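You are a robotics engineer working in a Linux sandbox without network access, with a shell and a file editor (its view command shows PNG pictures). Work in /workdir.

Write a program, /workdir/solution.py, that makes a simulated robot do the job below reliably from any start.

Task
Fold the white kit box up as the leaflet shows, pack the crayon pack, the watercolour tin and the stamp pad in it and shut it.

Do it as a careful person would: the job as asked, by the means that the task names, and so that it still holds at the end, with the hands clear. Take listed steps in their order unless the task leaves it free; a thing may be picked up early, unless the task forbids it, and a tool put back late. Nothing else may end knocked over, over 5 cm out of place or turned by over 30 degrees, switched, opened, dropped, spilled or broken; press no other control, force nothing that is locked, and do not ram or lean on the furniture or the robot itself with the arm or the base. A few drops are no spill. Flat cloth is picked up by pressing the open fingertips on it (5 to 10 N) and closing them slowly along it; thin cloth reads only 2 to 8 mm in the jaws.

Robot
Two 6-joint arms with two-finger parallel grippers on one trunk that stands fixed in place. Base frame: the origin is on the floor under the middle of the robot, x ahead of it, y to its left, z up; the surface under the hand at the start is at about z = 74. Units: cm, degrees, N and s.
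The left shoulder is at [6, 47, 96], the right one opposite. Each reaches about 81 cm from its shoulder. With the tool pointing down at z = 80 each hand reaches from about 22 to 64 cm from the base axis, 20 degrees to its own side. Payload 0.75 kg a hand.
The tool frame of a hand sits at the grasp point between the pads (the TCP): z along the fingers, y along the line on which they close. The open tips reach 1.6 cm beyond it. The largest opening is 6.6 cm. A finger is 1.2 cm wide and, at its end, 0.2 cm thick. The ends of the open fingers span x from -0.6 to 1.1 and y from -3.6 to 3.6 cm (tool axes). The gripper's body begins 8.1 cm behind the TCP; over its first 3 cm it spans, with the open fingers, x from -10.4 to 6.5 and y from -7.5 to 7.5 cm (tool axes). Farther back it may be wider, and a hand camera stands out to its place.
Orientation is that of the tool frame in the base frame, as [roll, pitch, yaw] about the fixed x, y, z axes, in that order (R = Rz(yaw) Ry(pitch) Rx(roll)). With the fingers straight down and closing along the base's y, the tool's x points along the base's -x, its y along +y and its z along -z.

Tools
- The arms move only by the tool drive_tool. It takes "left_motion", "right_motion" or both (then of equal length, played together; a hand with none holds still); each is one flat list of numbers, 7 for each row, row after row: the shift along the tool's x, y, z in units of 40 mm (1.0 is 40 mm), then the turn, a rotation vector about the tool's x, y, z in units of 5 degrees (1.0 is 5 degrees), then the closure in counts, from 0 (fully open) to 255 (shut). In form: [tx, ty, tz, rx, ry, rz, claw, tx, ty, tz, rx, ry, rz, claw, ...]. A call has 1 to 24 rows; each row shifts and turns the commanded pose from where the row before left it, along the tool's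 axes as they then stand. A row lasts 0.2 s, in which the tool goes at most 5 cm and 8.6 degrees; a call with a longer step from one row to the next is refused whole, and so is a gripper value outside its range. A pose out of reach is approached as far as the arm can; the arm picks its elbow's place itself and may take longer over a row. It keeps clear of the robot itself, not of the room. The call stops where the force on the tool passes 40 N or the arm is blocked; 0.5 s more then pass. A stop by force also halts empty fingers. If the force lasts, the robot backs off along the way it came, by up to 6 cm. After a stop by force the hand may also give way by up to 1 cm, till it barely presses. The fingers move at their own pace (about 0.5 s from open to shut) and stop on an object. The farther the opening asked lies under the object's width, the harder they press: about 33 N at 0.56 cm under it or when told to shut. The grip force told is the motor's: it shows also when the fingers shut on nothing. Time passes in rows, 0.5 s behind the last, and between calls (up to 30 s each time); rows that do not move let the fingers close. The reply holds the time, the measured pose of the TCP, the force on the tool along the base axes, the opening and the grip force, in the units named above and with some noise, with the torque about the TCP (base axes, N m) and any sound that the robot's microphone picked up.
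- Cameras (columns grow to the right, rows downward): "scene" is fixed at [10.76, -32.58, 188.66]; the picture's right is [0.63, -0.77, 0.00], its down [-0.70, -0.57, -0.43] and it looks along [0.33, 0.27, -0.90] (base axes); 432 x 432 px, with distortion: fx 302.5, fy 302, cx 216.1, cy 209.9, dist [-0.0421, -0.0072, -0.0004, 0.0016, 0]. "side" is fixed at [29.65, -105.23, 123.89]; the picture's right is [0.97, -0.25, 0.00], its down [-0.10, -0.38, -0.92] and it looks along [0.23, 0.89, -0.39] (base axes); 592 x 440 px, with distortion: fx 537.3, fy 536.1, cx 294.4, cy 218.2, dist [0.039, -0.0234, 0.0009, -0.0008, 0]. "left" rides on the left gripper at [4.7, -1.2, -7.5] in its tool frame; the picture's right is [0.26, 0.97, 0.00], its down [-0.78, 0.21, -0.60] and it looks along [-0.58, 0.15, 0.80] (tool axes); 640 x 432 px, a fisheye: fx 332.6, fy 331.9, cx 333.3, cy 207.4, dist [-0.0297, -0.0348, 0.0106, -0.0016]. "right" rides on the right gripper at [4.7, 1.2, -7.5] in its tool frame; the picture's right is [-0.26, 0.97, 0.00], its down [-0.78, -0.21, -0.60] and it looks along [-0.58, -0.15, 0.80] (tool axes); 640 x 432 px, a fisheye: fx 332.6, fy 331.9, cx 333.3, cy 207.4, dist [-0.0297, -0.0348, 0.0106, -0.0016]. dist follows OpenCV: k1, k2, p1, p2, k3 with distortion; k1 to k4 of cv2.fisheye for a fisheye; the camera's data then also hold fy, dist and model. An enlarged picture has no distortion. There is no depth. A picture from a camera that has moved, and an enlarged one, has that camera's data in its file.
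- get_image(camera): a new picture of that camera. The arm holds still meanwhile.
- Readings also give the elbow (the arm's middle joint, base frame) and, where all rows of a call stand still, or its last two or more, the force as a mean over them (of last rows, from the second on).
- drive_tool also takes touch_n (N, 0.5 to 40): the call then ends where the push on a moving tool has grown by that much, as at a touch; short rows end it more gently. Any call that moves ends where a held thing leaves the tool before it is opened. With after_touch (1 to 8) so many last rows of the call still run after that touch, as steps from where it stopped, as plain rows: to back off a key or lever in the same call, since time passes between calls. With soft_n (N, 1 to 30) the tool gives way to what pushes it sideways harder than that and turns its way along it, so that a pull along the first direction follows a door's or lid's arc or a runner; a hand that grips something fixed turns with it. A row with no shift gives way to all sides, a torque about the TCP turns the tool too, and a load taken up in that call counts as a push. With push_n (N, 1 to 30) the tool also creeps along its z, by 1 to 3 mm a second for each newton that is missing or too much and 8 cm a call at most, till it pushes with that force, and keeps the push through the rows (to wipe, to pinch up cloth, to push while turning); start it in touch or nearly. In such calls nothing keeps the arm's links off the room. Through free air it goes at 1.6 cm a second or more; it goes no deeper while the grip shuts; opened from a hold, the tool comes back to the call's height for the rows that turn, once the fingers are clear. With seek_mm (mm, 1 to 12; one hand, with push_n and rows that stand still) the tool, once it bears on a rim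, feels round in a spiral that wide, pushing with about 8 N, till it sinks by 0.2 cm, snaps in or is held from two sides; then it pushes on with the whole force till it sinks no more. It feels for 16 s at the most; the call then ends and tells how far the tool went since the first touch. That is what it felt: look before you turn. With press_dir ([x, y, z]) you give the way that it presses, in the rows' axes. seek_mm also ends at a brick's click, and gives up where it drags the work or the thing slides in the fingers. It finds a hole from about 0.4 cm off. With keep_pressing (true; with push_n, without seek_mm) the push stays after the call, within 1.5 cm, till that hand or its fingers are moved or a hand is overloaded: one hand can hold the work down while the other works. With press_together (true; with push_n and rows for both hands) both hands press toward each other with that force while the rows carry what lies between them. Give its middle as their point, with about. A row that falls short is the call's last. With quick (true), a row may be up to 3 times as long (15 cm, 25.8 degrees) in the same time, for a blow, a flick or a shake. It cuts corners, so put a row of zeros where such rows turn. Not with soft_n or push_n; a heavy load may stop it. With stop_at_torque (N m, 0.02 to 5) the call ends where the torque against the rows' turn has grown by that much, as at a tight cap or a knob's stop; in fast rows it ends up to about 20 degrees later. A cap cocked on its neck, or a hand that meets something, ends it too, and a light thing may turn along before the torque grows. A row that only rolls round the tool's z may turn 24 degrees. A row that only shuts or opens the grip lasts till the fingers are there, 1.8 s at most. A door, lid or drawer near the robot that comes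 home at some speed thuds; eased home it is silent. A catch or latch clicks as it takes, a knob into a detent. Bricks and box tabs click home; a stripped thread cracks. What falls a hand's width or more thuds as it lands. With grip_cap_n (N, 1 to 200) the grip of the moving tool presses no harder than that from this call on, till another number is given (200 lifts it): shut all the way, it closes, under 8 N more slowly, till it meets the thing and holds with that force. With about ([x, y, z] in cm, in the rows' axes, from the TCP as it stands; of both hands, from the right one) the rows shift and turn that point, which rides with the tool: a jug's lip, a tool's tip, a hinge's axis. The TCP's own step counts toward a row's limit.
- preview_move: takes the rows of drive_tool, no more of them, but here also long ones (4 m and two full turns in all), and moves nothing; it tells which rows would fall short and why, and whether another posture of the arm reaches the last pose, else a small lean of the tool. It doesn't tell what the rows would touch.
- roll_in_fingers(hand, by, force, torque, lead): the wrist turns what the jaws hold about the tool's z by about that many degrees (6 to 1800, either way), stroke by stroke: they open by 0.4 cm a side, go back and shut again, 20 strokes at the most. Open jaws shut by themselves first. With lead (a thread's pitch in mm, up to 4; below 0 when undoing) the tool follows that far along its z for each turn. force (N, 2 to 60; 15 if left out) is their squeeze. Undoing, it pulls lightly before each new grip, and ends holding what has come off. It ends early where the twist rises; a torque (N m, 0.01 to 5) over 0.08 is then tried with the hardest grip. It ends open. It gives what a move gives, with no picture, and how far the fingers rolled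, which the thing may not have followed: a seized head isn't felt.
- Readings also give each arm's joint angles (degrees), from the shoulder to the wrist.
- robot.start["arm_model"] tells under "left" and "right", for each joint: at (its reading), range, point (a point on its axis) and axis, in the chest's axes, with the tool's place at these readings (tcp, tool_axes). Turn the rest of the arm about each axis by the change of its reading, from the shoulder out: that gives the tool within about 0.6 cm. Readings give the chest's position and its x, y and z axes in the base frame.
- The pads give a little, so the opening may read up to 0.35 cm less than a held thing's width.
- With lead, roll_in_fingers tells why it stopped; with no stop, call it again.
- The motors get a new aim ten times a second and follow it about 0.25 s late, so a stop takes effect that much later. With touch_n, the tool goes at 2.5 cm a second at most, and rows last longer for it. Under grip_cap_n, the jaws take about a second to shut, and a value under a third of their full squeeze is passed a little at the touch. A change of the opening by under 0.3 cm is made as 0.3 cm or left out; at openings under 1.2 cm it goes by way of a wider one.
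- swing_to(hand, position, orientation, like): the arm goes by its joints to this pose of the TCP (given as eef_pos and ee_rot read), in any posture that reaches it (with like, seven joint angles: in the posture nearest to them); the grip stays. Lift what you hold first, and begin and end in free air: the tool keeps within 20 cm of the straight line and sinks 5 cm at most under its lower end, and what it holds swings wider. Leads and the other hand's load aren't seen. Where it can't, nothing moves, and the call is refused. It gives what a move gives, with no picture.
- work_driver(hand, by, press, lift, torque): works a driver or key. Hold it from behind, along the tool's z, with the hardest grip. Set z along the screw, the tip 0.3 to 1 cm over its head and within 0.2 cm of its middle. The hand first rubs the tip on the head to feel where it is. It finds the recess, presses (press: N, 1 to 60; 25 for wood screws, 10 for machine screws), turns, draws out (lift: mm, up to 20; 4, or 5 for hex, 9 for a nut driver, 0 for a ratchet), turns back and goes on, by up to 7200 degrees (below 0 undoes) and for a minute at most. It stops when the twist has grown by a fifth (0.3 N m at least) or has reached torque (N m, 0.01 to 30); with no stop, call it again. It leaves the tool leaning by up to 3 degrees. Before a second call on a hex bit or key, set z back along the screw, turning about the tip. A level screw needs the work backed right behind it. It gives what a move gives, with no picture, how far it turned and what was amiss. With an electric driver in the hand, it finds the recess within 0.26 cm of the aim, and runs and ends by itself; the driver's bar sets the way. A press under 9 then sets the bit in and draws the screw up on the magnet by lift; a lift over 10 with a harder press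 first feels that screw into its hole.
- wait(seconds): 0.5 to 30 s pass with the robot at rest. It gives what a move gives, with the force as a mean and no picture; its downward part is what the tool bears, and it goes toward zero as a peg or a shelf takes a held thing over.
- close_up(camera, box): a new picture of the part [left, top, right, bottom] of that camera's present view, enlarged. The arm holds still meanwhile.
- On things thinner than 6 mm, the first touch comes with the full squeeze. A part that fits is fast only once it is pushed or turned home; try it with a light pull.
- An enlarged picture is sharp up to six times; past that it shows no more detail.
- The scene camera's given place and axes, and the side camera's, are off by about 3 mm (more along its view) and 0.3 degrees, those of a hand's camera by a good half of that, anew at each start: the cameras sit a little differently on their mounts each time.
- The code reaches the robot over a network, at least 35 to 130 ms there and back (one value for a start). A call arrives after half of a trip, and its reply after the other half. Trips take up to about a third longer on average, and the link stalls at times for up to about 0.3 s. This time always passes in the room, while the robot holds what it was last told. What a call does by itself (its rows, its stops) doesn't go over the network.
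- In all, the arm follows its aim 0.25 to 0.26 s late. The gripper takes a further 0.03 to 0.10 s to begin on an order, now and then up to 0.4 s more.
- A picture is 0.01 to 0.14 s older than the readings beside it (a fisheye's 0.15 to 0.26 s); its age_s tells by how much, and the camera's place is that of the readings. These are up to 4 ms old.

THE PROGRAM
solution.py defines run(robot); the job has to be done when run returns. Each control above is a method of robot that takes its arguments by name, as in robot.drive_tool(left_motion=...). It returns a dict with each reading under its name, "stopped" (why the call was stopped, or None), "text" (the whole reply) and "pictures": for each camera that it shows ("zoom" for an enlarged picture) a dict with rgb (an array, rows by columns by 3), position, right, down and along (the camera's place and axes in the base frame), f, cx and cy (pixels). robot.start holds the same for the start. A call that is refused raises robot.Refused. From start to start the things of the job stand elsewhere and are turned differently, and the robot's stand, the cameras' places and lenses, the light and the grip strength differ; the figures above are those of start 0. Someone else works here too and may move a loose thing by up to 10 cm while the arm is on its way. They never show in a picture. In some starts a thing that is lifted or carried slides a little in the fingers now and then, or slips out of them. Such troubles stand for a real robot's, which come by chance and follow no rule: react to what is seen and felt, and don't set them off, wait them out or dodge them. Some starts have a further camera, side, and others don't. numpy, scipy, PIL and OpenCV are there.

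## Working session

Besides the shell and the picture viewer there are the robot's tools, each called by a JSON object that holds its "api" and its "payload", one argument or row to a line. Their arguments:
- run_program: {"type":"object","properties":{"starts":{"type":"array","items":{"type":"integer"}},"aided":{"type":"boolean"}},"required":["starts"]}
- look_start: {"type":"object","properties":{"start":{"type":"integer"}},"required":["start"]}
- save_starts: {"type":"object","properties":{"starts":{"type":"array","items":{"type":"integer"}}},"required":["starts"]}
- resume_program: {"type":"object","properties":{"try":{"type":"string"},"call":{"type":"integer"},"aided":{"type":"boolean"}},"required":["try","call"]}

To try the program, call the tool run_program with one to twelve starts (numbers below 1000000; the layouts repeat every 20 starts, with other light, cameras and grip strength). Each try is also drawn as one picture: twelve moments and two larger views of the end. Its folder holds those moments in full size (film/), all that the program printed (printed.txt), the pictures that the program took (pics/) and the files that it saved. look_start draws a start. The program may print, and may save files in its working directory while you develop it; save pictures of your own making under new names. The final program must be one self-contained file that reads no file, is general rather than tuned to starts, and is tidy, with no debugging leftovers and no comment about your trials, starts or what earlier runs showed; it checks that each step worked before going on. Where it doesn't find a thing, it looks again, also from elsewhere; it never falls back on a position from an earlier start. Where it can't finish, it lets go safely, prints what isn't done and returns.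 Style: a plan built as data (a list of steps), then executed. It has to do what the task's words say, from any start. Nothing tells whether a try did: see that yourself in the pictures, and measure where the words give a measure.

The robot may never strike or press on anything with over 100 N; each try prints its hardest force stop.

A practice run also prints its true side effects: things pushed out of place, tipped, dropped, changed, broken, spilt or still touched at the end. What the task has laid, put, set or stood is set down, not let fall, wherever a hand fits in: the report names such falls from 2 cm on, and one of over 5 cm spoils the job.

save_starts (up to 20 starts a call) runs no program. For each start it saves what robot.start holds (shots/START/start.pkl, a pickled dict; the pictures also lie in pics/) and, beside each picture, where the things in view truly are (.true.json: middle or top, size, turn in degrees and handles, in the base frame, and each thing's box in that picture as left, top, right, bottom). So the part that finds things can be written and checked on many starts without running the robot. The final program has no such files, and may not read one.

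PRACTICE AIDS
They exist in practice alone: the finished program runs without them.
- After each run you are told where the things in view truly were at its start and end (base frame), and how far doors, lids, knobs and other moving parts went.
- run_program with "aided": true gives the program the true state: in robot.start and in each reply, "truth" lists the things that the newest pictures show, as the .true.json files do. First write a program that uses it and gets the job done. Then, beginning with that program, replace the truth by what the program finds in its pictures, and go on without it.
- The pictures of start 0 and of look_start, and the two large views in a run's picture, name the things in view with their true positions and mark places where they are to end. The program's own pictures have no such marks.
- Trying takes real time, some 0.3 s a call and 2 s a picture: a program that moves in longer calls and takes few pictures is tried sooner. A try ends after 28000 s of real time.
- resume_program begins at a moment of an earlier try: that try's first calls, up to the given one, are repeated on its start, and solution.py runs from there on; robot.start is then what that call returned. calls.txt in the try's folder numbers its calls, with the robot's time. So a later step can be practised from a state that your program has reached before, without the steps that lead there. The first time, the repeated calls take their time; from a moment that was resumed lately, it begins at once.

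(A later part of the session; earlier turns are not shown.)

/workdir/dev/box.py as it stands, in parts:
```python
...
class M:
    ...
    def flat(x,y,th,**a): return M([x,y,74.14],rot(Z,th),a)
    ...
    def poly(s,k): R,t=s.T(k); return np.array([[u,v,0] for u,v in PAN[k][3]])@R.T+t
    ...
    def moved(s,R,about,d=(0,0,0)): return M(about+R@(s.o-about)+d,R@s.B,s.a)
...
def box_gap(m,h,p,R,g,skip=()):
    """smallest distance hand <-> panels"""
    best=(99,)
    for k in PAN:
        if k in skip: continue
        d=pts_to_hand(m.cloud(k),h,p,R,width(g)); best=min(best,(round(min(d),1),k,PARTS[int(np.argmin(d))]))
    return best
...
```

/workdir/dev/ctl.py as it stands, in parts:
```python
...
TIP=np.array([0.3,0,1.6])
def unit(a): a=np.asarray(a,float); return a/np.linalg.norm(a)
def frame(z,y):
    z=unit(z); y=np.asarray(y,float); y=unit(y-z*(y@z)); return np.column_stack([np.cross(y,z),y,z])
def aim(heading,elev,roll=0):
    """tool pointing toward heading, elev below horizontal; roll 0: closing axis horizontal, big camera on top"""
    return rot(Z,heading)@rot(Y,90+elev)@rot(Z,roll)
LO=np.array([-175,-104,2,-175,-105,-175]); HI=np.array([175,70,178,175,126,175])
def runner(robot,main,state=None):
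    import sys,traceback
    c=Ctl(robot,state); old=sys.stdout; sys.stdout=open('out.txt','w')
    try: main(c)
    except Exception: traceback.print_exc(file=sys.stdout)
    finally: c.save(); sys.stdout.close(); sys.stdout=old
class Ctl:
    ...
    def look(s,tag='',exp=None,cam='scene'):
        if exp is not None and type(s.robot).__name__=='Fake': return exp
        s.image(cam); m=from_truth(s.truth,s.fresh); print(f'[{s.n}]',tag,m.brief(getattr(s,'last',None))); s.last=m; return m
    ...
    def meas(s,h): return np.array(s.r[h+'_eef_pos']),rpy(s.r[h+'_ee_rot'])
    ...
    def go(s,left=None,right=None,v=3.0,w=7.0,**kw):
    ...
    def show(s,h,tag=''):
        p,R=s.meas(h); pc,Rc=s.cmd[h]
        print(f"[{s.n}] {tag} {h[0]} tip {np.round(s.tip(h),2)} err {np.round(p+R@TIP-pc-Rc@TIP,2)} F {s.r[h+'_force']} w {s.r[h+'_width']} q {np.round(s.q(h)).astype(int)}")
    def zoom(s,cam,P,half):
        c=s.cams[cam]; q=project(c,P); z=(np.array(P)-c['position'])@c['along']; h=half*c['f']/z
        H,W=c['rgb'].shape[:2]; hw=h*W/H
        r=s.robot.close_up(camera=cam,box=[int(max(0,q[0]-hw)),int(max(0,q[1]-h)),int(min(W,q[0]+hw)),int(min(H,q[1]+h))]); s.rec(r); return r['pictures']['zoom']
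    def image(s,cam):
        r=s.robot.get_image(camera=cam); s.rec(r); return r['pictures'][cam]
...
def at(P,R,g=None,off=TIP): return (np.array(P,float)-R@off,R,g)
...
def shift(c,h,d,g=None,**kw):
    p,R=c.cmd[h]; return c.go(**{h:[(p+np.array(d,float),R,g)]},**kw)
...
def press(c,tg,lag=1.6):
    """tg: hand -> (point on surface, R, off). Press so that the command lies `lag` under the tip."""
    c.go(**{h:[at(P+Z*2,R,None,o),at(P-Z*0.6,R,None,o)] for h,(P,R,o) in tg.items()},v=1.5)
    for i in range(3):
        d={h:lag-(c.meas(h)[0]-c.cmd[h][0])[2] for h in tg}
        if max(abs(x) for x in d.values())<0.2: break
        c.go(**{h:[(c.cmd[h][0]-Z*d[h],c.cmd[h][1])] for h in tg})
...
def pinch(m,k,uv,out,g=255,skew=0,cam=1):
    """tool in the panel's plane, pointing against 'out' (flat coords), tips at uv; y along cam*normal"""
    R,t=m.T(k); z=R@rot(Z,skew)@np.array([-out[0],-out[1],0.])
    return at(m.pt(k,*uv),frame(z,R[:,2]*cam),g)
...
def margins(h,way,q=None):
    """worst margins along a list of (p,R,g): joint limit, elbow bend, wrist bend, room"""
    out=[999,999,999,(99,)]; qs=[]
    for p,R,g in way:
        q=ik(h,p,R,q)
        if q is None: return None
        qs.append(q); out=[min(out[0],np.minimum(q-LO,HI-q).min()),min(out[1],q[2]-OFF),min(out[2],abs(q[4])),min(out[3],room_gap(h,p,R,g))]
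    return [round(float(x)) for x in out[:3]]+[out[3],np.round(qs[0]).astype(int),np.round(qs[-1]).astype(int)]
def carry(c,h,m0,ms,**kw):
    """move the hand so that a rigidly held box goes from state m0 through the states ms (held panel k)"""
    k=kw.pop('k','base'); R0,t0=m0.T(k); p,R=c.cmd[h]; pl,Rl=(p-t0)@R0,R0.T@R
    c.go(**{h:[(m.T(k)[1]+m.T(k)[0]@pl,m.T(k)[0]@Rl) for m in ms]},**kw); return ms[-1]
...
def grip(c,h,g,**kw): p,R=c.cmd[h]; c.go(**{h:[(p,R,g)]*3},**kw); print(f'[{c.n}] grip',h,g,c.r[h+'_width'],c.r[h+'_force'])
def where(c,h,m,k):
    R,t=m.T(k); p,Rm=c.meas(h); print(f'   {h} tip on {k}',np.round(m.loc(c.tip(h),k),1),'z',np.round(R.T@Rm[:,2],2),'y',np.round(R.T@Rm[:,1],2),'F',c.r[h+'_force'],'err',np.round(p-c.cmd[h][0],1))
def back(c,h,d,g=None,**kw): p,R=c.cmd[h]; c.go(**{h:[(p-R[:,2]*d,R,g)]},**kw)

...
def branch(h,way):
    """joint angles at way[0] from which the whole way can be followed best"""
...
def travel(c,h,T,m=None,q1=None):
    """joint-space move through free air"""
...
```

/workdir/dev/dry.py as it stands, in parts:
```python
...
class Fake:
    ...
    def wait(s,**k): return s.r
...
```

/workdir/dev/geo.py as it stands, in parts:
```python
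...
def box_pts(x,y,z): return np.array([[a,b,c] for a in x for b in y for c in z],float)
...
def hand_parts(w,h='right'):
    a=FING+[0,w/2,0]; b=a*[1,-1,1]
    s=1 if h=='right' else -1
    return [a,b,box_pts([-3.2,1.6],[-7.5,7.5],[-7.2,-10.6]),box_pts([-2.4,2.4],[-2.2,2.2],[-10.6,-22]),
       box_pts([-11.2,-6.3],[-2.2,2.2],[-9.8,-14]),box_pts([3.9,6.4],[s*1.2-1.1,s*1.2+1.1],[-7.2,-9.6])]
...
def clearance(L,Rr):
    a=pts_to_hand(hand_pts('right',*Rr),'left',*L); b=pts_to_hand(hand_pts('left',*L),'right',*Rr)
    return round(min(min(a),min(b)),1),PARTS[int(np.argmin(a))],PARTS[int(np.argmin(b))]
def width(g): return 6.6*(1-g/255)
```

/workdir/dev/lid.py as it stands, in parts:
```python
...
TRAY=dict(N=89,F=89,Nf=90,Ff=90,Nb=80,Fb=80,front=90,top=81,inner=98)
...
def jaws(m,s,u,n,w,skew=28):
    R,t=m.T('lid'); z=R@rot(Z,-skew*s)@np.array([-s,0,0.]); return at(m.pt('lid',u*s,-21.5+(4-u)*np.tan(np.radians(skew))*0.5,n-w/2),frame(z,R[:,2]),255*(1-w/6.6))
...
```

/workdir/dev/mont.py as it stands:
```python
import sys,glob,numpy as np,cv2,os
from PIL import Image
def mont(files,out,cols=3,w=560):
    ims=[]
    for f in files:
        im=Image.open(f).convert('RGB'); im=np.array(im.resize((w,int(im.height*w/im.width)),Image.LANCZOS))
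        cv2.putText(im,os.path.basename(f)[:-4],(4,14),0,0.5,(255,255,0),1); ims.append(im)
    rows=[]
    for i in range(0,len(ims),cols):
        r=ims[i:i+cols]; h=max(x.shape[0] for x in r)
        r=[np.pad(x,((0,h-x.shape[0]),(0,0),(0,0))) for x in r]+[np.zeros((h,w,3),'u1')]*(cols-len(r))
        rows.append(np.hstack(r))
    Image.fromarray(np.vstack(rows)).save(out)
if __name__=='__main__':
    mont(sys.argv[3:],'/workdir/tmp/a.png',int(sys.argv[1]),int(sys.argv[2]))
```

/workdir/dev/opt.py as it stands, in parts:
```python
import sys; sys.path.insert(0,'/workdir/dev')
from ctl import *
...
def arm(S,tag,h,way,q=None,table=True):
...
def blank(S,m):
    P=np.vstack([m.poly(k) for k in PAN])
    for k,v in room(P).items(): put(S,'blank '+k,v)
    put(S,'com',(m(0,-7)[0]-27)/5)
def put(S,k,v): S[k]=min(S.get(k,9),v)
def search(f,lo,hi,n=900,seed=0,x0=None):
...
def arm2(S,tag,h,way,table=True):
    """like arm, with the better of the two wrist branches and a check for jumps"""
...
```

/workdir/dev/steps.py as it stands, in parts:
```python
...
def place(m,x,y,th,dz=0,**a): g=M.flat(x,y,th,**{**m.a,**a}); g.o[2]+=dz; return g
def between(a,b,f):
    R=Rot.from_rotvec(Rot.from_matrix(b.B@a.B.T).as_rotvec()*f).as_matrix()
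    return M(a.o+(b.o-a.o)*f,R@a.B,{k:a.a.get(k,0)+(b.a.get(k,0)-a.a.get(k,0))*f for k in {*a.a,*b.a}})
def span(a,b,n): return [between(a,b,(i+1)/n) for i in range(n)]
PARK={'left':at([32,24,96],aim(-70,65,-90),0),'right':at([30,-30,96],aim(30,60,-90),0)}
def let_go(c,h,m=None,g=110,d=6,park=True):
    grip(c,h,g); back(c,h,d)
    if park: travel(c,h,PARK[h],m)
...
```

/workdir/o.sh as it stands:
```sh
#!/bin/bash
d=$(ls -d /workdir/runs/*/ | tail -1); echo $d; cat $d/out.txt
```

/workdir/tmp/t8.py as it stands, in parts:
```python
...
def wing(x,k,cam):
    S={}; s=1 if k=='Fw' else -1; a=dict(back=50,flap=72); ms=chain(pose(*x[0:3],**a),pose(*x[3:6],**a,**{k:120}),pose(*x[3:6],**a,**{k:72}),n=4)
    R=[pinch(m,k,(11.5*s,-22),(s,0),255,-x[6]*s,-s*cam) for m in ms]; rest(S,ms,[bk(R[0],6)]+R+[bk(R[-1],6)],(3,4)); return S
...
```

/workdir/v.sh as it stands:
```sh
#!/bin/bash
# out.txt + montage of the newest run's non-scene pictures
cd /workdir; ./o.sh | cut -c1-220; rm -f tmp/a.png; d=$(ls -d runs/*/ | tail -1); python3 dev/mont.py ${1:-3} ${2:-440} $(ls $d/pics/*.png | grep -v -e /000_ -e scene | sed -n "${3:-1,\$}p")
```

```bash
cd /workdir
cat > tmp/t9.py <<'E'
import sys; sys.path.insert(0,'/workdir/dev')
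from opt import *
from lid import jaws,TRAY
def bk(T,d): return T[0]-T[1][:,2]*d,T[1],0
def P(x,**a): return M.flat(*x[:3],**TRAY,back=42,**a)
def way(x,k,uv,out,sk,cam,top=120): R=[pinch(P(x,**{k:a}),k,uv,out,255,sk,cam) for a in np.linspace(0,top,7)]; return [bk(R[0],6)]+R+[bk(R[4],5)][:0]
def best(S,fs):
    Ts=[]
    for i,f in enumerate(fs): T={}; f(T); Ts.append((min(T.values()),i,T))
    _,i,T=max(Ts,key=lambda t:t[0]); S.update({f'{k}/{i}':v for k,v in T.items()}); return i
def f(x,ops):
    S={}; m=P(x); blank(S,m); S['com']=9; put(S,'edge',(x[0]-29)/4); ch=[]
    arm(S,'L','left',[at(m(0,-3,0),aim(m.th-90+x[8],52),255)],table=False)
    if 'f' in ops: ch.append(best(S,[lambda T,c=c:arm2(T,'flap','right',way(x,'flap',(-5,-31.3),(0,-1),x[3],c,122)) for c in(1,-1)]))
    for n,k,s,i in(('N','Nw',-1,4),('F','Fw',1,6)):
        if n not in ops: continue
        ch.append(best(S,[lambda T,c=c:arm2(T,k,'right',way(x,k,(11.5*s,-22),(s,0),-s*min(x[i],38 if c>0 else 28),-s*c)) for c in(1,-1)]))
        ch.append(best(S,[lambda T,c=c:arm2(T,k+'nut','right',[(p,r@rot(Z,180*c),g) for p,r,g in[jaws(m,s,u,3,4,x[i+1]) for u in(14,4)]]) for c in(0,1)]))
    f.ch=ch; return S
for ops in sys.argv[1:]:
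    print(ops,end=' '); x=search(lambda x:f(x,ops),[32,-16,-50,-68,0,0,0,0,-30],[50,6,50,-20,38,32,38,32,30],300); f(x,ops); print(f.ch)
E
(python3 tmp/t9.py fNF fF > tmp/o1 & python3 tmp/t9.py fN F > tmp/o2; wait); cat tmp/o1 tmp/o2
```

```text
fNF [ 32.  -12.5 -49.4 -20.   38.   27.8  10.9   1.   30. ] -0.48 [('Nwnut platform/1', -0.38), ('Nw platform/0', -0.32), ('blank platform', 0.05), ('flap limit4/1', 0.25), ('L limit', 0.38)]
[1, 0, 1, 1, 1]
fF [ 34.6  -6.8 -26.3 -61.   34.   27.6  30.4  27.2  29.6] 0.05 [('blank platform', 0.05), ('flap limit4/1', 0.88), ('L limit', 1.01), ('Fw limit4/1', 1.11), ('L wrist', 1.2)]
[1, 1, 0]
fN [ 34.1  -7.1  50.  -40.7  24.3   7.5  24.3  28.5  -0. ] 0.48 [('flap wrist/0', 0.65), ('Nw limit3/0', 0.67), ('Nw wrist/0', 0.75), ('L limit', 0.93), ('flap jump/0', 1.19)]
[0, 0, 0]
F [ 42.    5.2 -43.2 -24.4  32.9   0.7  29.   27.7  30. ] 1.1 [('L limit', 1.23), ('Fw elbow/1', 1.34), ('blank platform', 1.49), ('Fw limit1/1', 1.53), ('L elbow', 1.63)]
[1, 0]
```

```bash
cd /workdir; sed -i 's/,300); f(x,ops)/,700); f(x,ops)/' tmp/t9.py; (python3 tmp/t9.py fN > tmp/o1 & python3 tmp/t9.py N > tmp/o2; wait); cat tmp/o1 tmp/o2;  sed -i 's/\[32,-16,-50,/[36,-6,-50,/' tmp/t9.py; python3 tmp/t9.py fF
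```

```text
fN [ 33.4  -6.7  50.  -68.   23.7  32.   23.8  29.8  -0. ] 0.55 [('Nw limit3/0', 0.68), ('Nw wrist/0', 0.74), ('L limit', 0.98), ('neg flap jump/0', 1.05), ('edge', 1.11)]
[0, 0, 0]
N [ 39.4  -3.2  50.  -58.3  38.   30.7  29.3  22.6   6.3] 0.36 [('Nw jump/0', 0.49), ('blank tub', 0.57), ('Nw elbow/0', 0.69), ('blank leaflet', 0.85), ('Nw limit1/0', 0.86)]
[0, 0]
fF [ 39.8  -6.  -32.1 -63.1  14.6  29.6  34.5  32.   30. ] 0.53 [('flap limit4/1', 0.7), ('L limit', 0.74), ('Fw leaflet/1', 0.87), ('blank platform', 0.87), ('flap platform/1', 0.99)]
[1, 1, 0]
```

```bash
cd /workdir; cat > dev/scan.py <<'E'
"""vectorised feasibility maps: a way given for the box at the origin, tried over a grid of box poses"""
import sys; sys.path.insert(0,'/workdir/dev')
from steps import *
from lid import TRAY
def Rz(a): c,s=np.cos(a),np.sin(a); o=np.zeros_like(a); return np.stack([np.stack([c,-s,o],-1),np.stack([s,c,o],-1),np.stack([o,o,o+1],-1)],-2)
def Ry(a): c,s=np.cos(a),np.sin(a); o=np.zeros_like(a); return np.stack([np.stack([c,o,s],-1),np.stack([o,o+1,o],-1),np.stack([-s,o,c],-1)],-2)
def vik(h,p,R):
    s=1 if h=='right' else -1; w=p-R[...,2]*L3-SH[h]; hd=np.arctan2(w[...,1],w[...,0]); r=np.hypot(w[...,0],w[...,1]); d=np.linalg.norm(w,axis=-1)
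    b=np.arccos(np.clip((d*d-L1*L1-L2*L2)/(2*L1*L2),-1,1)); a=np.arctan2(r,w[...,2])-np.arctan2(L2*np.sin(b),L1+L2*np.cos(b))
    Mx=np.swapaxes(Rz(hd)@Ry(a+b),-1,-2)@R
    q=np.degrees(np.stack([s*hd,a,b,s*np.arctan2(Mx[...,1,2],Mx[...,0,2]),np.arccos(np.clip(Mx[...,2,2],-1,1)),s*np.arctan2(Mx[...,2,1],-Mx[...,2,0])],-1))
    q[...,1]-=OFF; q[...,2]+=OFF; return q,d
GX,GY,GT=np.arange(30,49,2.),np.arange(-16,11,2.),np.arange(-60,61,10.)
G=np.stack(np.meshgrid(GX,GY,GT,indexing='ij'),-1).reshape(-1,3); GB=Rz(np.radians(G[:,2])); GO=np.c_[G[:,:2],np.zeros(len(G))]
OBST={'platform':([-40,-70,81.5],[18,70,83.3],2),'tub':([64,-18,70],[90,20,85],2.5),'leaflet':([63,-60,70],[90,-17,98],2.5),'goods':([26,21,70],[66,42,76.5],2)}
def room(P):
    W=np.einsum('gij,nj->gni',GB,P)+GO[:,None]; return {k:np.maximum(np.array(lo)-W,W-np.array(hi)).max(-1).min(1)/f for k,(lo,hi,f) in OBST.items()}
def hpts(h,g): P=np.vstack(hand_parts(width(g or 0),h)); return np.vstack([P[[0,3,14,17,18,21,32,35]],P[36:],box_pts([-2.4,2.4],[-2.2,2.2],[-16])])
def score(h,way,neg=True):
    p=np.array([w[0] for w in way]); R=np.array([w[1] for w in way])
    q,d=vik(h,np.einsum('gij,nj->gni',GB,p)+GO[:,None],GB[:,None]@R[None]); best=None
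    S0=room(np.vstack([hpts(h,w[2])@w[1].T+w[0] for w in way[::max(1,len(way)//4)]+way[-1:]])); S0['reach']=(60.3-d.max(1))/4
    for b in(0,1)[:1+neg]:
        x=q.copy()
        if b: x[...,3]+=180; x[...,5]+=180; x[...,4]*=-1; x=(x+180)%360-180
        x=np.degrees(np.unwrap(np.radians(x),axis=1)); mg=np.minimum(x-LO,HI-x).min(1)
        S={**S0,**{f'q{j}':mg[:,j]/15 for j in(1,2,3,4,5)},'sing':np.abs(x[...,4]).min(1)/20}; V=np.array(list(S.values())); v=np.minimum(V.min(0),3)-0.25*b; k=np.array([('-' if b else '')+n for n in S])[V.argmin(0)]
        best=(v,k) if best is None else (np.maximum(v,best[0]),np.where(v>best[0],k,best[1]))
    return best
def either(opts):
    V=np.array([s[0] for _,s in opts]); i=V.argmax(0); return V.max(0),np.array([f'{opts[a][0]}:{opts[a][1][1][g]}' for g,a in enumerate(i)])
def blankmap(*ms):
    S=room(np.vstack([m.poly(k) for m in ms for k in PAN])); V=np.array(list(S.values())); return V.min(0),np.array(list(S))[V.argmin(0)]
def top(*ss,n=4,sep=9):
    v=np.min([s[0] for s in ss],0).copy()
    for _ in range(n):
        g=int(v.argmax()); print(' ',G[g],round(float(v[g]),2),[f'{s[1][g]} {s[0][g]:.1f}' for s in ss]); v[np.abs((G-G[g])*[1,1,.5]).max(1)<sep]=-9
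def bk(T,d): return T[0]-T[1][:,2]*d,T[1],0
def O(**a): return M.flat(0,0,0,**{**TRAY,**a})
E
cat > tmp/t9.py <<'E'
import sys; sys.path.insert(0,'/workdir/dev')
from scan import *
from lid import jaws
def way(k,uv,out,sk,cam,top=120): R=[pinch(O(back=42,**{k:a}),k,uv,out,255,sk,cam) for a in np.linspace(0,top,13)]; return [bk(R[0],6)]+R
m=O(back=42); B=blankmap(m)
L=either([(d,score('left',[at(m(0,-3,0),aim(-90+d,52),255)],False)) for d in(-20,0,20)])
fl=either([((sk,c),score('right',way('flap',(-5,-31.3),(0,-1),sk,c))) for sk in(-65,-50,-35,-20) for c in(1,-1)])
W={}; Nu={}
for k,s in(('Nw',-1),('Fw',1)):
    W[s]=either([((sk,c),score('right',way(k,(11.5*s,-22),(s,0),-s*sk,-s*c))) for sk,c in((0,1),(12,1),(25,1),(37,1),(15,-1),(28,-1))])
    Nu[s]=either([((sk,c),score('right',[(p,r@rot(Z,180*c),g) for p,r,g in[jaws(m,s,u,3,4,sk) for u in(14,9,4)]])) for sk in(0,15,30) for c in(0,1)])
print('N'); top(B,L,W[-1],Nu[-1]); print('fN'); top(B,L,fl,W[-1],Nu[-1]); print('F'); top(B,L,W[1],Nu[1],n=2); print('fF'); top(B,L,fl,W[1],Nu[1],n=2); print('all'); top(B,L,fl,W[1],Nu[1],W[-1],Nu[-1],n=2)
E
time python3 tmp/t9.py | sed "s/'//g"
```

```text
N
  [34. -6. 60.] 1.13 [leaflet 1.5, 0:q1 1.1, (37, 1):reach 1.3, (30, 0):q1 2.2]
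  [ 34. -10.  40.] 0.82 [platform 1.8, -20:q1 0.9, (37, 1):sing 0.8, (30, 0):q2 1.9]
  [32.  4. 50.] 0.71 [platform 1.0, 20:sing 1.5, (37, 1):reach 0.7, (30, 0):q1 2.4]
  [ 30. -16.  60.] 0.3 [platform 1.0, -20:q1 0.3, (37, 1):sing 1.7, (30, 0):q1 2.5]
fN
  [32. -6. 60.] 1.12 [platform 1.1, 0:q1 1.2, (-65, 1):-leaflet 1.5, (37, 1):sing 1.5, (30, 0):q1 2.3]
  [ 34. -10.  40.] 0.82 [platform 1.8, -20:q1 0.9, (-65, 1):-q2 1.6, (37, 1):sing 0.8, (30, 0):q2 1.9]
  [32.  4. 50.] 0.71 [platform 1.0, 20:sing 1.5, (-65, 1):-sing 1.2, (37, 1):reach 0.7, (30, 0):q1 2.4]
  [ 30. -16.  60.] 0.3 [platform 1.0, -20:q1 0.3, (-65, -1):q3 1.6, (37, 1):sing 1.7, (30, 0):q1 2.5]
F
  [ 42.   6. -40.] 1.36 [goods 1.4, 20:q1 1.4, (28, -1):q1 1.6, (30, 0):q1 1.9]
  [ 42.   6. -60.] 0.98 [goods 1.4, 20:q1 1.0, (28, -1):reach 1.5, (30, 0):q1 2.6]
fF
  [ 40.  -8. -30.] 0.44 [platform 1.1, 20:q1 0.4, (-35, -1):q4 0.5, (37, 1):q5 0.6, (30, 0):leaflet 1.0]
  [ 42.   2. -30.] 0.15 [platform 1.6, 20:q1 1.2, (-65, -1):platform 0.2, (37, 1):q5 0.2, (30, 0):leaflet 0.2]
all
  [ 46.  -2. -40.] -0.15 [platform 1.8, 20:q1 0.2, (-65, -1):q4 0.2, (28, -1):leaflet 0.1, (30, 0):leaflet 0.8, (37, 1):q5 -0.2, (0, 1):platform -0.0]
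  [ 30. -14. -50.] -0.32 [platform 0.0, 20:q1 -0.0, (-20, -1):platform 0.2, (28, -1):platform 1.7, (0, 1):platform 0.1, (37, 1):platform -0.2, (0, 0):platform -0.3]
real	0m7.233s
user	0m6.686s
sys	0m0.495s
```

```bash
cd /workdir; sed -i 's/np.arange(-60,61,10.)/np.arange(*eval(os.environ.get("TH","-60,61,10.")))/' dev/scan.py; cat > tmp/t10.py <<'E'
import sys; sys.path.insert(0,'/workdir/dev')
from scan import *
from lid import jaws
def way(k,uv,out,sk,cam,top=120): R=[pinch(O(back=42,**{k:a}),k,uv,out,255,sk,cam) for a in np.linspace(0,top,13)]; return [bk(R[0],6)]+R
m=O(back=42); B=blankmap(m)
L={h:either([(d,score(h,[at(m(0,-3,0),aim(-90+d,52),255)],False)) for d in(-40,-20,0,20,40)]) for h in('left','right')}
fl=either([((sk,c),score('right',way('flap',(-5,-31.3),(0,-1),sk,c))) for sk in(-65,-50,-35,-20) for c in(1,-1)])
W={}; Nu={}
for k,s,h in(('Nw',-1,'right'),('Fw',1,'left')):
    W[s]=either([((sk,c),score(h,way(k,(11.5*s,-22),(s,0),-s*sk,-s*c))) for sk,c in((0,1),(12,1),(25,1),(37,1),(15,-1),(28,-1))])
    Nu[s]=either([((sk,c),score(h,[(p,r@rot(Z,180*c),g) for p,r,g in[jaws(m,s,u,3,4,sk) for u in(14,9,4)]])) for sk in(0,15,30) for c in(0,1)])
print('fN'); top(B,L['left'],fl,W[-1],Nu[-1],n=3); print('F'); top(B,L['right'],W[1],Nu[1],n=2);  print('all'); top(B,*L.values(),fl,W[1],Nu[1],W[-1],Nu[-1],n=2)
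E
TH=50,131,10. python3 tmp/t10.py | sed "s/'//g"
```

```text
fN
  [32. -8. 70.] 1.17 [platform 1.6, -20:q1 1.2, (-65, -1):leaflet 1.2, (37, 1):reach 1.3, (30, 0):q1 1.9]
  [34. -6. 50.] 1.11 [leaflet 1.5, 0:sing 1.1, (-65, 1):-sing 1.6, (37, 1):sing 1.1, (30, 0):q1 2.5]
  [32.  4. 50.] 0.71 [platform 1.0, 40:q1 1.6, (-65, 1):-sing 1.2, (37, 1):reach 0.7, (30, 0):q1 2.4]
F
  [ 30.   6. 100.] 1.17 [platform 1.2, 20:q1 1.4, (25, 1):reach 1.2, (30, 1):q1 1.6]
  [ 32.   4. 120.] 1.12 [platform 1.1, 0:q1 1.4, (37, 1):reach 1.4, (30, 1):goods 1.8]
all
  [30.  0. 80.] 0.09 [platform 1.2, 0:platform 1.5, 20:platform 1.5, (-65, -1):leaflet 0.1, (0, 1):goods 0.2, (0, 1):goods 0.2, (0, 1):-sing 0.5, (15, 0):q1 1.4]
  [30. 10. 60.] -1.28 [goods -0.6, 40:platform 1.5, 40:q1 0.7, (-65, 1):-sing 0.9, (12, 1):reach -1.3, (0, 1):q1 -0.8, (37, 1):reach -0.8, (30, 0):q1 1.9]
```

```bash
cd /workdir; cat > dev/lid.py <<'E'
from steps import *
TRAY=dict(N=89,F=89,Nf=90,Ff=90,Nb=80,Fb=80,front=90,top=81,inner=98)
def rim(m,s,v=-1,lean=25,g=255,d=0):
    """pinch on a side wall from above, pointing toward -v by lean, big camera toward +v"""
    k='F' if s>0 else 'N'; p,R,g=pinch(m,k,(11.7*s,v),(s,0),g,lean*s,s)
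    if -R[:,0]@m.d(0,1,0)<0: R2=R@rot(Z,180); p=p+R@TIP-R2@TIP; R=R2
    return p-R[:,2]*d,R,g
def tipped(m,psi,dz):
    t=m.w(back=psi).moved(rot(m.d(1,0,0),psi),m(0,-8.15)); t.o[2]+=dz; return t
def enter(c,h,m,way,d=6,g=0):
    p,R,_=way[0]; T=(p-R[:,2]*d,R,g); travel(c,h,T,m,branch(h,[T]+way)); shift(c,h,T[0]-c.meas(h)[0]); c.image(h)
    shift(c,h,R[:,2]*d,v=2); e=p-c.meas(h)[0]
    if np.abs(e).max()>0.3: shift(c,h,e)
    grip(c,h,255)
def tip(c,m,A,B):
    A=place(m,*A); B=place(m,*B,0.2,back=42); up=span(m,place(m,A.o[0],A.o[1],A.th,0.3),3)+[tipped(A,p,1.2) for p in np.linspace(10,98,12)]
    down=[tipped(between(A,B,f),p,1).w(back=max(p,42)) for f,p in zip(np.linspace(0,1,13)**2,np.linspace(98,0,13))]+[B]
    enter(c,'right',m,[rim(x,-1) for x in[m]+up+down],g=60); where(c,'right',c.look('held',m),'N')
    m1=carry(c,'right',m,up,k='N'); c.wait(3); m2=c.look('tipped',m1); where(c,'right',m2,'N'); c.zoom('side',m1(0,-8,5),22)
    m=carry(c,'right',m1,down,k='N'); let_go(c,'right',m,park=False); m=c.look('rest',m); c.zoom('side',m(0,-8,5),22); return m
def hold2(c,m,d=0,uv=(0,-3),lag=2.0):
    R=aim(m.th-90+d,52); P=m(*uv,0.15)
    travel(c,'left',at(P+Z*8,R,255),m); press(c,{'left':(P,R,TIP)},lag=lag); c.show('left')
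def fold(c,m,k,uv,out,skew,cam,top=125,rest=72):
    ms=[m.w(**{k:a}) for a in np.linspace(0,top,16)]
    enter(c,'right',m,[pinch(x,k,uv,out,255,skew,cam) for x in ms]); where(c,'right',c.look('held',m),k)
    m1=carry(c,'right',m,ms[1:],k=k); c.wait(3); m2=c.look('over',m1); where(c,'right',m2,k); c.zoom('side',m(0,-12,8),22)
    m=carry(c,'right',m1,span(m1,m1.w(**{k:rest}),6),k=k); let_go(c,'right',m,park=False,d=5,g=60); return c.look('rest',m)
def jaws(m,s,u,n,w,skew=28):
    R,t=m.T('lid'); z=R@rot(Z,-skew*s)@np.array([-s,0,0.]); return at(m.pt('lid',u*s,-21.5+(4-u)*np.tan(np.radians(skew))*0.5,n-w/2),frame(z,R[:,2]),255*(1-w/6.6))
def crack(c,m,k):
    s=1 if k=='Fw' else -1
    T=jaws(m,s,14,3.0,5); travel(c,'right',T,m); shift(c,'right',T[0]-c.meas('right')[0]); c.image('right'); e=c.cmd['right'][0]-T[0]
    for a in[(8,3.0,5),(6.5,2.7,3.6),(4,2.2,2.4)]:
        p,R,g=jaws(m,s,*a); c.go(right=[(p+e,R,g)],v=1.5); m2=c.look(str(a),m); where(c,'right',m2,'lid')
    c.wait(3); c.zoom('side',m(0,-12,8),22)
    c.go(right=[(p+e,R,g) for p,R,g in[jaws(m,s,6,3.5,5),jaws(m,s,14,3.5,5)]],v=2); return c.look('rest',m.w(**{k:92}))
E
cat > tmp/t10.py <<'E'
import sys; sys.path.insert(0,'/workdir/dev')
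from scan import *
from lid import *
m=O()
top(blankmap(m),either([(l,score('right',[rim(tipped(m,p,1),-1,-1,l) for p in np.linspace(0,98,10)])) for l in(20,30)]))
E
python3 tmp/t10.py
cat > solution.py <<'E'
import sys; sys.path.insert(0,'/workdir/dev')
from lid import *
def run(robot): runner(robot,main,('/workdir/runs/059_start4',258))
def main(c):
    m=c.look('',M.flat(38.6,2.4,31,**TRAY))
    travel(c,'left',PARK['left'],m)
    m=tip(c,m,(36,0,30),(33.5,-6,55))
    hold2(c,m); m=c.look('L',m)
    m=fold(c,m,'flap',(-5,-31.3),(0,-1),-60,1,122)
    m=fold(c,m,'Nw',(-11.5,-22),(-1,0),35,1,120)
    m=crack(c,m,'Nw')
E
python3 dev/dry.py runs/059_start4 258
```

```text
  [42. -8. 10.] 1.22 ['leaflet 1.2', '30:q5 1.3']
  [38.  2. 20.] 1.04 ['leaflet 1.3', '20:q1 1.0']
  [ 48. -14. -10.] 0.68 ['leaflet 2.0', '30:q5 0.7']
  [ 36. -16.  30.] 0.48 ['leaflet 0.8', '20:platform 0.5']
  CLOSE room 266 right (np.float64(0.3), 'platform')
  CLOSE room 270 right (np.float64(-0.9), 'platform')
  CLOSE room 272 right (np.float64(-0.9), 'platform')
  CLOSE 275 (-1.7, 'body', 'body')
  CLOSE 276 (-1.5, 'body', 'f-')
  CLOSE 277 (-0.5, 'body', 'f-')
  CLOSE wrist flip right [ 72.  25. 105. -28.  60. -57.] [ -4.  27. 107. -99. -71. 101.]
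  CLOSE 278 (-1.7, 'd405', 'f-')
  CLOSE wrist flip right [ 18.   3. 137. -47. -29.   5.] [ -7.  26. 125.  79.  70. -95.]
```

```bash
cd /workdir; sed -i "s/(36,0,30),(33.5,-6,55))/(41,-4,15),(33.5,-6,55)); travel(c,'right',at([38,-30,98],aim(45,55),0),m)/; s/(0,-1),-60,1,122/(0,-1),-60,-1,122/" solution.py; python3 dev/dry.py runs/059_start4 258;  sed -i "s/(0,-1),-60,-1,122/(0,-1),-38,1,122/" solution.py; python3 dev/dry.py runs/059_start4 258
```

```text
  CLOSE room 270 right (np.float64(-0.9), 'platform')
  CLOSE room 272 right (np.float64(-0.9), 'platform')
  File "/workdir/solution.py", line 9, in main
    if q1 is None or (q1<LO).any() or (q1>HI).any() or np.abs(q1-q).max()>45: raise RuntimeError(f'path {h} {np.round(p1,1)} {np.round(q)} -> {q1}')
RuntimeError: path right [ 47.  -23.5  90.1] [ 28.  15. 135. 173.  40. -46.] -> [ 28.88798371  16.47431889 135.40486202 176.70043009  43.00282078 -51.96487839]
  CLOSE room 270 right (np.float64(-0.9), 'platform')
  CLOSE room 272 right (np.float64(-0.9), 'platform')
  CLOSE 284 (1.3, 'd405', 'd405')
  CLOSE 288 (1.8, 'd405', 'd405')
```

```bash
cd /workdir; cat > tmp/t11.py <<'E'
import sys; sys.path.insert(0,'/workdir/dev')
from lid import *
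m=M.flat(33.5,-6,55,**TRAY,back=42)
Rs=[pinch(m.w(flap=a),'flap',(-5,-31.3),(0,-1),255,-38,1) for a in(100,122)]+[pinch(m.w(Nw=a),'Nw',(-11.5,-22),(-1,0),255,35,1) for a in(90,120)]
out=[]
for uv in((0,-3),(0,0),(3,-2),(3,1),(0,2)):
  for el in(55,65,75,85):
    for roll in(0,180,90,-90):
      for d in(-25,0,25):
        T=at(m(*uv,0.15),aim(m.th-90+d,el,roll),255); mg=margins('left',[T])
        if mg is None or mg[0]<12 or mg[2]<15: continue
        g=box_gap(m,'left',*T,skip=('base',))
        if g[0]<1: continue
        cl=min(clearance((*T[:2],0),(*r[:2],0))[0] for r in Rs); out.append((min(cl/4,g[0]/1.5,mg[0]/15),uv,el,roll,d,g[0],cl,mg[:3]))
for o in sorted(out,reverse=True)[:8]: print(o)
E
python3 tmp/t11.py
```

```text
(1.025, (3, 1), 75, -90, 0, 2.0, 4.1, [20, 60, 46])
(1.0, (3, -2), 75, 180, 0, 2.1, 4.2, [15, 50, 51])
(0.9333333333333333, (3, 1), 85, 180, 0, 2.6, 4.6, [14, 47, 61])
(0.9333333333333333, (3, 1), 85, -90, 0, 3.0, 3.8, [14, 47, 62])
(0.9, (0, 0), 75, 180, 0, 2.0, 3.6, [16, 52, 50])
(0.8666666666666667, (3, 1), 85, 180, 25, 1.9, 3.6, [13, 44, 64])
(0.8666666666666667, (3, 1), 85, -90, 25, 2.1, 4.6, [13, 45, 64])
(0.8666666666666667, (3, 1), 75, 180, 0, 1.3, 5.6, [20, 61, 45])
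```

```bash
cd /workdir; python3 - <<'E'
s=open('dev/lid.py').read()
s=s.replace("def hold2(c,m,d=0,uv=(0,-3),lag=2.0):\n    R=aim(m.th-90+d,52)","def hold2(c,m,d=0,uv=(2,-1),lag=2.0):\n    R=aim(m.th-90+d,74,180)")
s=s.replace("for f,p in zip(np.linspace(0,1,13)**2,np.linspace(98,0,13))]+[B]","for f,p in[(0,p) for p in np.linspace(90,20,8)]+[(f,20-20*f) for f in np.linspace(0,1,6)]]+[B]")
open('dev/lid.py','w').write(s)
E
python3 dev/dry.py runs/059_start4 258
```

```text
  CLOSE room 270 right (np.float64(-0.9), 'platform')
  CLOSE room 272 right (np.float64(-0.9), 'platform')
```

```bash
cd /workdir; sed -i "s/(33.5,-6,55))/(35.5,-7,48))/" solution.py; sed -i 's/def rim(m,s,v=-1,lean=25/def rim(m,s,v=-0.5,lean=17/' dev/lid.py; python3 dev/dry.py runs/059_start4 258
```

```text
dry ok
```

{"api": "resume_program", "payload": {
  "try": "runs/059_start4",
  "call": 258,
  "aided": true
}}

```text
start 4: the program ran to its end; ended at 455 s after 27 calls; force stops 0; side effects: kit box is still touched; picture: runs/062_start4/film.png
truly, at the start (base frame, cm): white kit box middle [39.1, -1.5, 74.1], turned -159.0 degrees; crayon pack middle [36.7, 34.2, 75.4], turned -100.0 degrees; white kit box inside top [39.1, -1.6, 74.3], turned -159.0 degrees; watercolour tin middle [45.7, 32.1, 75.4], turned -105.0 degrees; stamp pad middle [54.6, 29.9, 75.5], turned -99.0 degrees; white kit box right front ear middle [24.0, 4.3, 74.1], turned to -0.0 degrees (shut 90.0, open 0.0); white kit box right side middle [27.8, -5.8, 74.1], turned to 0.0 degrees (shut 90.0, open 0.0); white kit box front wall middle [35.2, 8.6, 74.1], turned to -0.0 degrees (shut 90.0, open 0.0); white kit box wall top middle [34.2, 11.4, 74.1], turned to -0.0 degrees (shut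 90.0, open 0.0); white kit box inner wall middle [33.1, 14.2, 74.1], turned to -0.0 degrees (shut 90.0, open 0.0); white kit box right back ear middle [31.6, -15.8, 74.1], turned to 0.0 degrees (shut 90.0, open 0.0); white kit box back wall middle [42.9, -11.6, 74.1], turned to -0.0 degrees (shut 90.0, open 0.0); white kit box left front ear middle [46.5, 12.9, 74.1], turned to -0.0 degrees (shut 90.0, open 0.0); white kit box left side middle [50.3, 2.8, 74.1], turned to 0.0 degrees (shut 90.0, open 0.0); goods board middle [45.7, 32.1, 74.3], turned -103.0 degrees; white kit box left back ear middle [54.2, -7.2, 74.1], turned to 0.0 degrees (shut 90.0, open 0.0)
truly, at the end (base frame, cm): white kit box middle [35.8, -6.5, 74.1], turned -128.0 degrees; crayon pack middle [36.7, 34.2, 75.4], turned -100.0 degrees; white kit box inside top [36.0, -6.6, 74.3], turned -128.0 degrees; watercolour tin middle [45.7, 32.1, 75.4], turned -105.0 degrees; stamp pad middle [54.6, 29.9, 75.5], turned -99.0 degrees; white kit box left side middle [41.7, 1.0, 76.8], turned to 88.6 degrees (shut 90.0, open 0.0); white kit box inner wall middle [29.9, -1.9, 76.9], turned to 98.3 degrees (shut 90.0, open 0.0); white kit box front wall middle [29.4, -1.5, 76.8], turned to 89.5 degrees (shut 90.0, open 0.0); white kit box wall top middle [29.6, -1.7, 79.5], turned to 80.8 degrees (shut 90.0, open 0.0); white kit box left back ear middle [46.6, -6.5, 76.9], turned to 77.6 degrees (shut 90.0, open 0.0); white kit box back wall middle [44.4, -13.1, 74.4], turned to 4.7 degrees (shut 90.0, open 0.0); white kit box right side middle [30.0, -13.9, 76.8], turned to 88.8 degrees (shut 90.0, open 0.0); white kit box right back ear middle [38.3, -16.7, 76.9], turned to 82.0 degrees (shut 90.0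, open 0.0); white kit box lid middle [52.4, -19.4, 76.0], turned to 5.7 degrees (shut 90.0, open 0.0); white kit box left lid wing middle [59.4, -10.9, 76.0], turned to 0.3 degrees (shut 90.0, open 0.0); white kit box right lid wing middle [45.9, -28.3, 76.1], turned to 1.4 degrees (shut 90.0, open 0.0)
truly, parts that move: white kit box right front ear turns from 90 (shut) to 0 (open) degrees: -0 at the start, -0 to 89.6 on the way, 89.6 at the end; white kit box right side turns from 90 (shut) to 0 (open) degrees: 0 at the start, 0 to 88.8 on the way, 88.8 at the end; white kit box front wall turns from 90 (shut) to 0 (open) degrees: -0 at the start, -0 to 89.5 on the way, 89.5 at the end; white kit box wall top turns from 90 (shut) to 0 (open) degrees: -0 at the start, -0 to 80.8 on the way, 80.8 at the end; white kit box inner wall turns from 90 (shut) to 0 (open) degrees: -0 at the start, -0 to 98.3 on the way, 98.3 at the end; white kit box right back ear turns from 90 (shut) to 0 (open) degrees: 0 at the start, 0 to 82.1 on the way, 82 at the end; white kit box back wall turns from 90 (shut) to 0 (open) degrees: -0 at the start, -0.1 to 20.2 on the way, 4.7 at the end; white kit box left front ear turns from 90 (shut) to 0 (open) degrees: -0 at the start, -0 to -0 on the way, -0 at the end
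```

```bash
cd /workdir; ./v.sh 3 440
```

```text
/workdir/runs/062_start4/
[259]  o [38.6  2.4 74.2] th 30.5 up [ 0. -0.] Nf=90 N=89 front=90 top=81 inner=98 Nb=82 Ff=90 F=89 Fb=78 Nw=1
[267] grip right 255 0.19 [-0.8, 0.7, 5.8]
[268] held o [38.6  3.1 74.3] th 34 up [ 1. -0.] 
   right tip on N [-11.6  -0.6  -0.4] z [ 0.96 -0.28 -0.02] y [ 0.    0.06 -1.  ] F [-0.8, 0.7, 5.8] err [-0.1  0.2  0.9]
[272] tipped o [ 41.3 -11.1  81.3] th 19 up [ 1. 39.] back=20 Fb=79 lid=19
   right tip on N [-12.5  -0.6   1.2] z [0.74 0.67 0.07] y [ 0.03  0.08 -1.  ] F [-3.6, -0.4, 5.9] err [-0.2  0.4  0.8]
  CLOSE room 274 right (np.float64(-0.1), 'platform')
  CLOSE room 276 right (np.float64(-0.1), 'platform')
[276] grip right 110 3.78 [-1.1, -1.6, 1.8]
[278] rest o [35.7 -6.3 74.1] th 52 up [-0.  0.] back=5 Fb=78 lid=6
[284]  l tip [38.07 -5.56 74.5 ] err [ 0.37 -0.26  1.99] F [-4.9, 8.5, 13.2] w 0.0 q [  61   56   59   -9   49 -152]
[285] L o [35.8 -6.5 74.1] th 52 up [-0. -0.] 
Traceback (most recent call last):
  File "/workdir/dev/ctl.py", line 15, in runner
    try: main(c)
         ~~~~^^^
  File "solution.py", line 9, in main
    m=fold(c,m,'flap',(-5,-31.3),(0,-1),-38,1,122)
  File "/workdir/dev/lid.py", line 26, in fold
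    enter(c,'right',m,[pinch(x,k,uv,out,255,skew,cam) for x in ms]); where(c,'right',c.look('held',m),k)
    ~~~~~^^^^^^^^^^^^^^^^^^^^^^^^^^^^^^^^^^^^^^^^^^^^^^^^^^^^^^^^^^
  File "/workdir/dev/lid.py", line 11, in enter
    p,R,_=way[0]; T=(p-R[:,2]*d,R,g); travel(c,h,T,m,branch(h,[T]+way)); shift(c,h,T[0]-c.meas(h)[0]); c.image(h)
                                      ~~~~~~^^^^^^^^^^^^^^^^^^^^^^^^^^^
  File "/workdir/dev/ctl.py", line 245, in travel
    if q1 is None: q1=min(branches(h,p1,R1),key=lambda q:np.abs(q-q0).sum()+200*(q[4]*q0[4]<0))
                      ~~~^^^^^^^^^^^^^^^^^^^^^^^^^^^^^^^^^^^^^^^^^^^^^^^^^^^^^^^^^^^^^^^^^^^^^^
ValueError: min() iterable argument is empty
```

View /workdir/tmp/a.png

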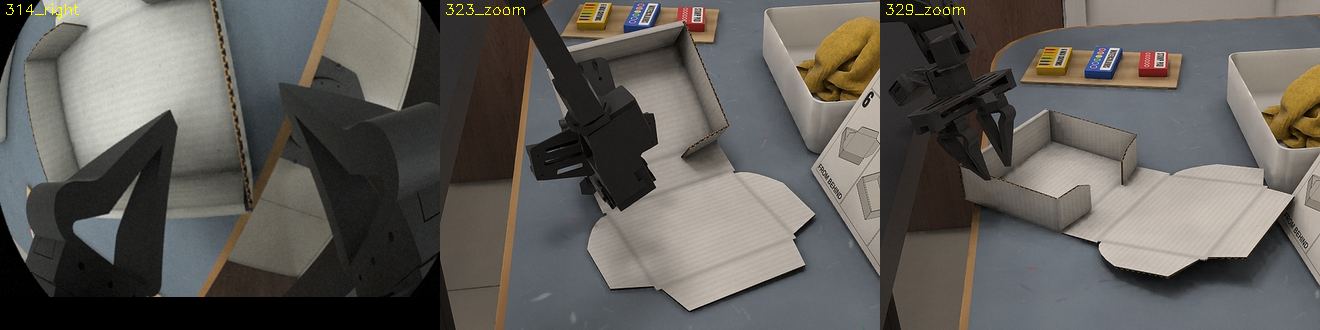

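```bash
cd /workdir
cat >> dev/lid.py <<'E'
def over(m,s,psi,l0=45,l1=15,bias=0.6):
    """left pinch on a side wall while the tray is tipped back by psi"""
    t=tipped(m,psi,0); lean=l0+(l1-l0)*psi/95; P=t(9.4*s,4.3,3.3); P=P-unit(P-m(9.4*s,-8.15))*bias*min(1,psi/30)
    R=aim(m.th-90,90-lean,0); return at(P,R,255,np.array([0.3,0,0.3]))
E
cat > tmp/t10.py <<'E'
import sys; sys.path.insert(0,'/workdir/dev')
from scan import *
from lid import *
m=O()
Rp=either([((d,e),score('right',[at(m(0,-20.5,0),aim(90+d,e),255)])) for d in(-30,0) for e in(48,)])
for s in(-1,1):
  for l in((45,15),(45,30),(30,0)):
    w=[over(m,s,p,*l) for p in np.linspace(0,95,10)]
    print(s,l,[box_gap(tipped(m,p,0),'left',*x,skip=('NF'[s>0],)) for p,x in list(zip(np.linspace(0,95,10),w))[::9]],clearance((*w[-1][:2],0),(*at(m(0,-20.5,0),aim(80,48))[:2],0))); top(blankmap(m),Rp,score('left',w),n=2)
E
python3 tmp/t10.py
```

```text
-1 (45, 15) [(-1.0, 'top', 'f+'), (-1.0, 'Nf', 'f+')] (4.8, 'body', 'd405')
  [ 36.   2. -10.] 1.3 ['platform 3.6', '(0, 48):-sing 1.4', 'platform 1.3']
  [ 46.   0. -40.] 1.14 ['tub 2.2', '(-30, 48):platform 1.3', 'q1 1.1']
-1 (45, 30) [(-1.0, 'top', 'f+'), (-1.0, 'Nf', 'f+')] (6.0, 'f+', 'd405')
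  [ 40.   2. -10.] 1.63 ['platform 3.7', '(0, 48):sing 1.6', 'goods 1.6']
  [ 44.  -2. -30.] 1.32 ['tub 3.1', '(0, 48):-sing 1.3', 'reach 1.3']
-1 (30, 0) [(-0.4, 'inner', 'f+'), (-1.0, 'inner', 'f+')] (3.4, 'body', 'd405')
  [ 48.   4. -40.] 1.41 ['tub 1.4', '(-30, 48):sing 1.4', 'reach 1.4']
  [ 38.   8. -10.] 1.38 ['goods 1.7', '(0, 48):sing 1.4', 'reach 1.4']
1 (45, 15) [(-1.0, 'top', 'f-'), (-1.2, 'front', 'f-')] (4.8, 'body', 'd405')
  [30. 10.  0.] 0.96 ['platform 1.3', '(0, 48):sing 1.5', 'goods 1.0']
  [30.  8. 20.] 0.96 ['platform 1.0', '(0, 48):q1 1.9', 'sing 1.0']
1 (45, 30) [(-1.0, 'top', 'f-'), (-1.2, 'base', 'f-')] (5.6, 'body', 'd405')
  [30.  4. 10.] 0.96 ['platform 1.0', '(0, 48):sing 2.0', 'goods 1.0']
  [ 34.   8. -10.] 0.79 ['goods 1.7', '(0, 48):q5 1.3', 'reach 0.8']
1 (30, 0) [(-0.4, 'inner', 'f-'), (-1.0, 'front', 'f-')] (3.5, 'body', 'd405')
  [30.  4. 60.] 0.39 ['tub 0.6', '(-30, 48):q1 0.4', 'reach 0.6']
  [30.  8. 40.] 0.14 ['goods 0.4', '(-30, 48):q1 1.5', 'sing 0.1']
```

```bash
cd /workdir; cat >> dev/lid.py <<'E'
def sandwich(m,g=255,u=-2,lean=15,z=2.2):
    R=rot(m.d(0,1,0),-lean)@frame(-m.B[:,2],m.d(0,1,0)); return at(m(u,7.82,z),R,g)
def tip2(c,m,A,B,cap=16):
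    A=place(m,*A); B=place(m,*B,0.2,back=42); up=span(m,place(m,A.o[0],A.o[1],A.th,0.2),3)+[tipped(A,p,-0.3) for p in np.linspace(8,96,12)]
    down=[tipped(between(A,B,f),p,0.3).w(back=max(p,42)) for f,p in[(0,p) for p in np.linspace(90,20,8)]+[(f,20-20*f) for f in np.linspace(0,1,6)]]+[B]
    enter(c,'right',m,[sandwich(x) for x in[m]+up+down],g=60,cap=cap); where(c,'right',ang(c,'held',m),'base')
    m1=carry(c,'right',m,up[:8],k='base'); m2=c.look('half',m1); where(c,'right',m2,'base')
    m1=carry(c,'right',m1,up[8:],k='base'); c.wait(3); m2=c.look('tipped',m1); where(c,'right',m2,'base'); c.zoom('side',m1(0,-8,5),22)
    m=carry(c,'right',m1,down,k='base'); grip(c,'right',80,grip_cap_n=200); back(c,'right',6); m=ang(c,'rest',m,('top','inner','back','lid')); c.zoom('side',m(0,-8,5),22); return m
E
sed -i 's/def enter(c,h,m,way,d=6,g=0):/def enter(c,h,m,way,d=6,g=0,cap=None):/; s/^    grip(c,h,255)$/    grip(c,h,255,**({"grip_cap_n":cap} if cap else {}))\n    if cap: c.wait(1)/' dev/lid.py
cat > tmp/t10.py <<'E'
import sys; sys.path.insert(0,'/workdir/dev')
from scan import *
from lid import *
m=O()
top(blankmap(m),score('right',[sandwich(tipped(m,p,0)) for p in np.linspace(0,96,10)]))
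E
python3 tmp/t10.py
sed -i 's/m=tip(c,m,(41,-4,15),(35.5,-7,48))/m=tip2(c,m,(38,-5,20),(34,-7,50))/' solution.py; python3 dev/dry.py runs/059_start4 258
```

```text
  [36. -4. 20.] 1.36 ['leaflet 2.1', 'sing 1.4']
  [ 38. -14.  20.] 1.28 ['leaflet 1.3', 'sing 1.3']
  [ 46. -12.   0.] 1.21 ['leaflet 1.4', 'sing 1.2']
  [34.  6. 40.] 0.81 ['leaflet 0.8', 'q1 0.8']
dry ok
```

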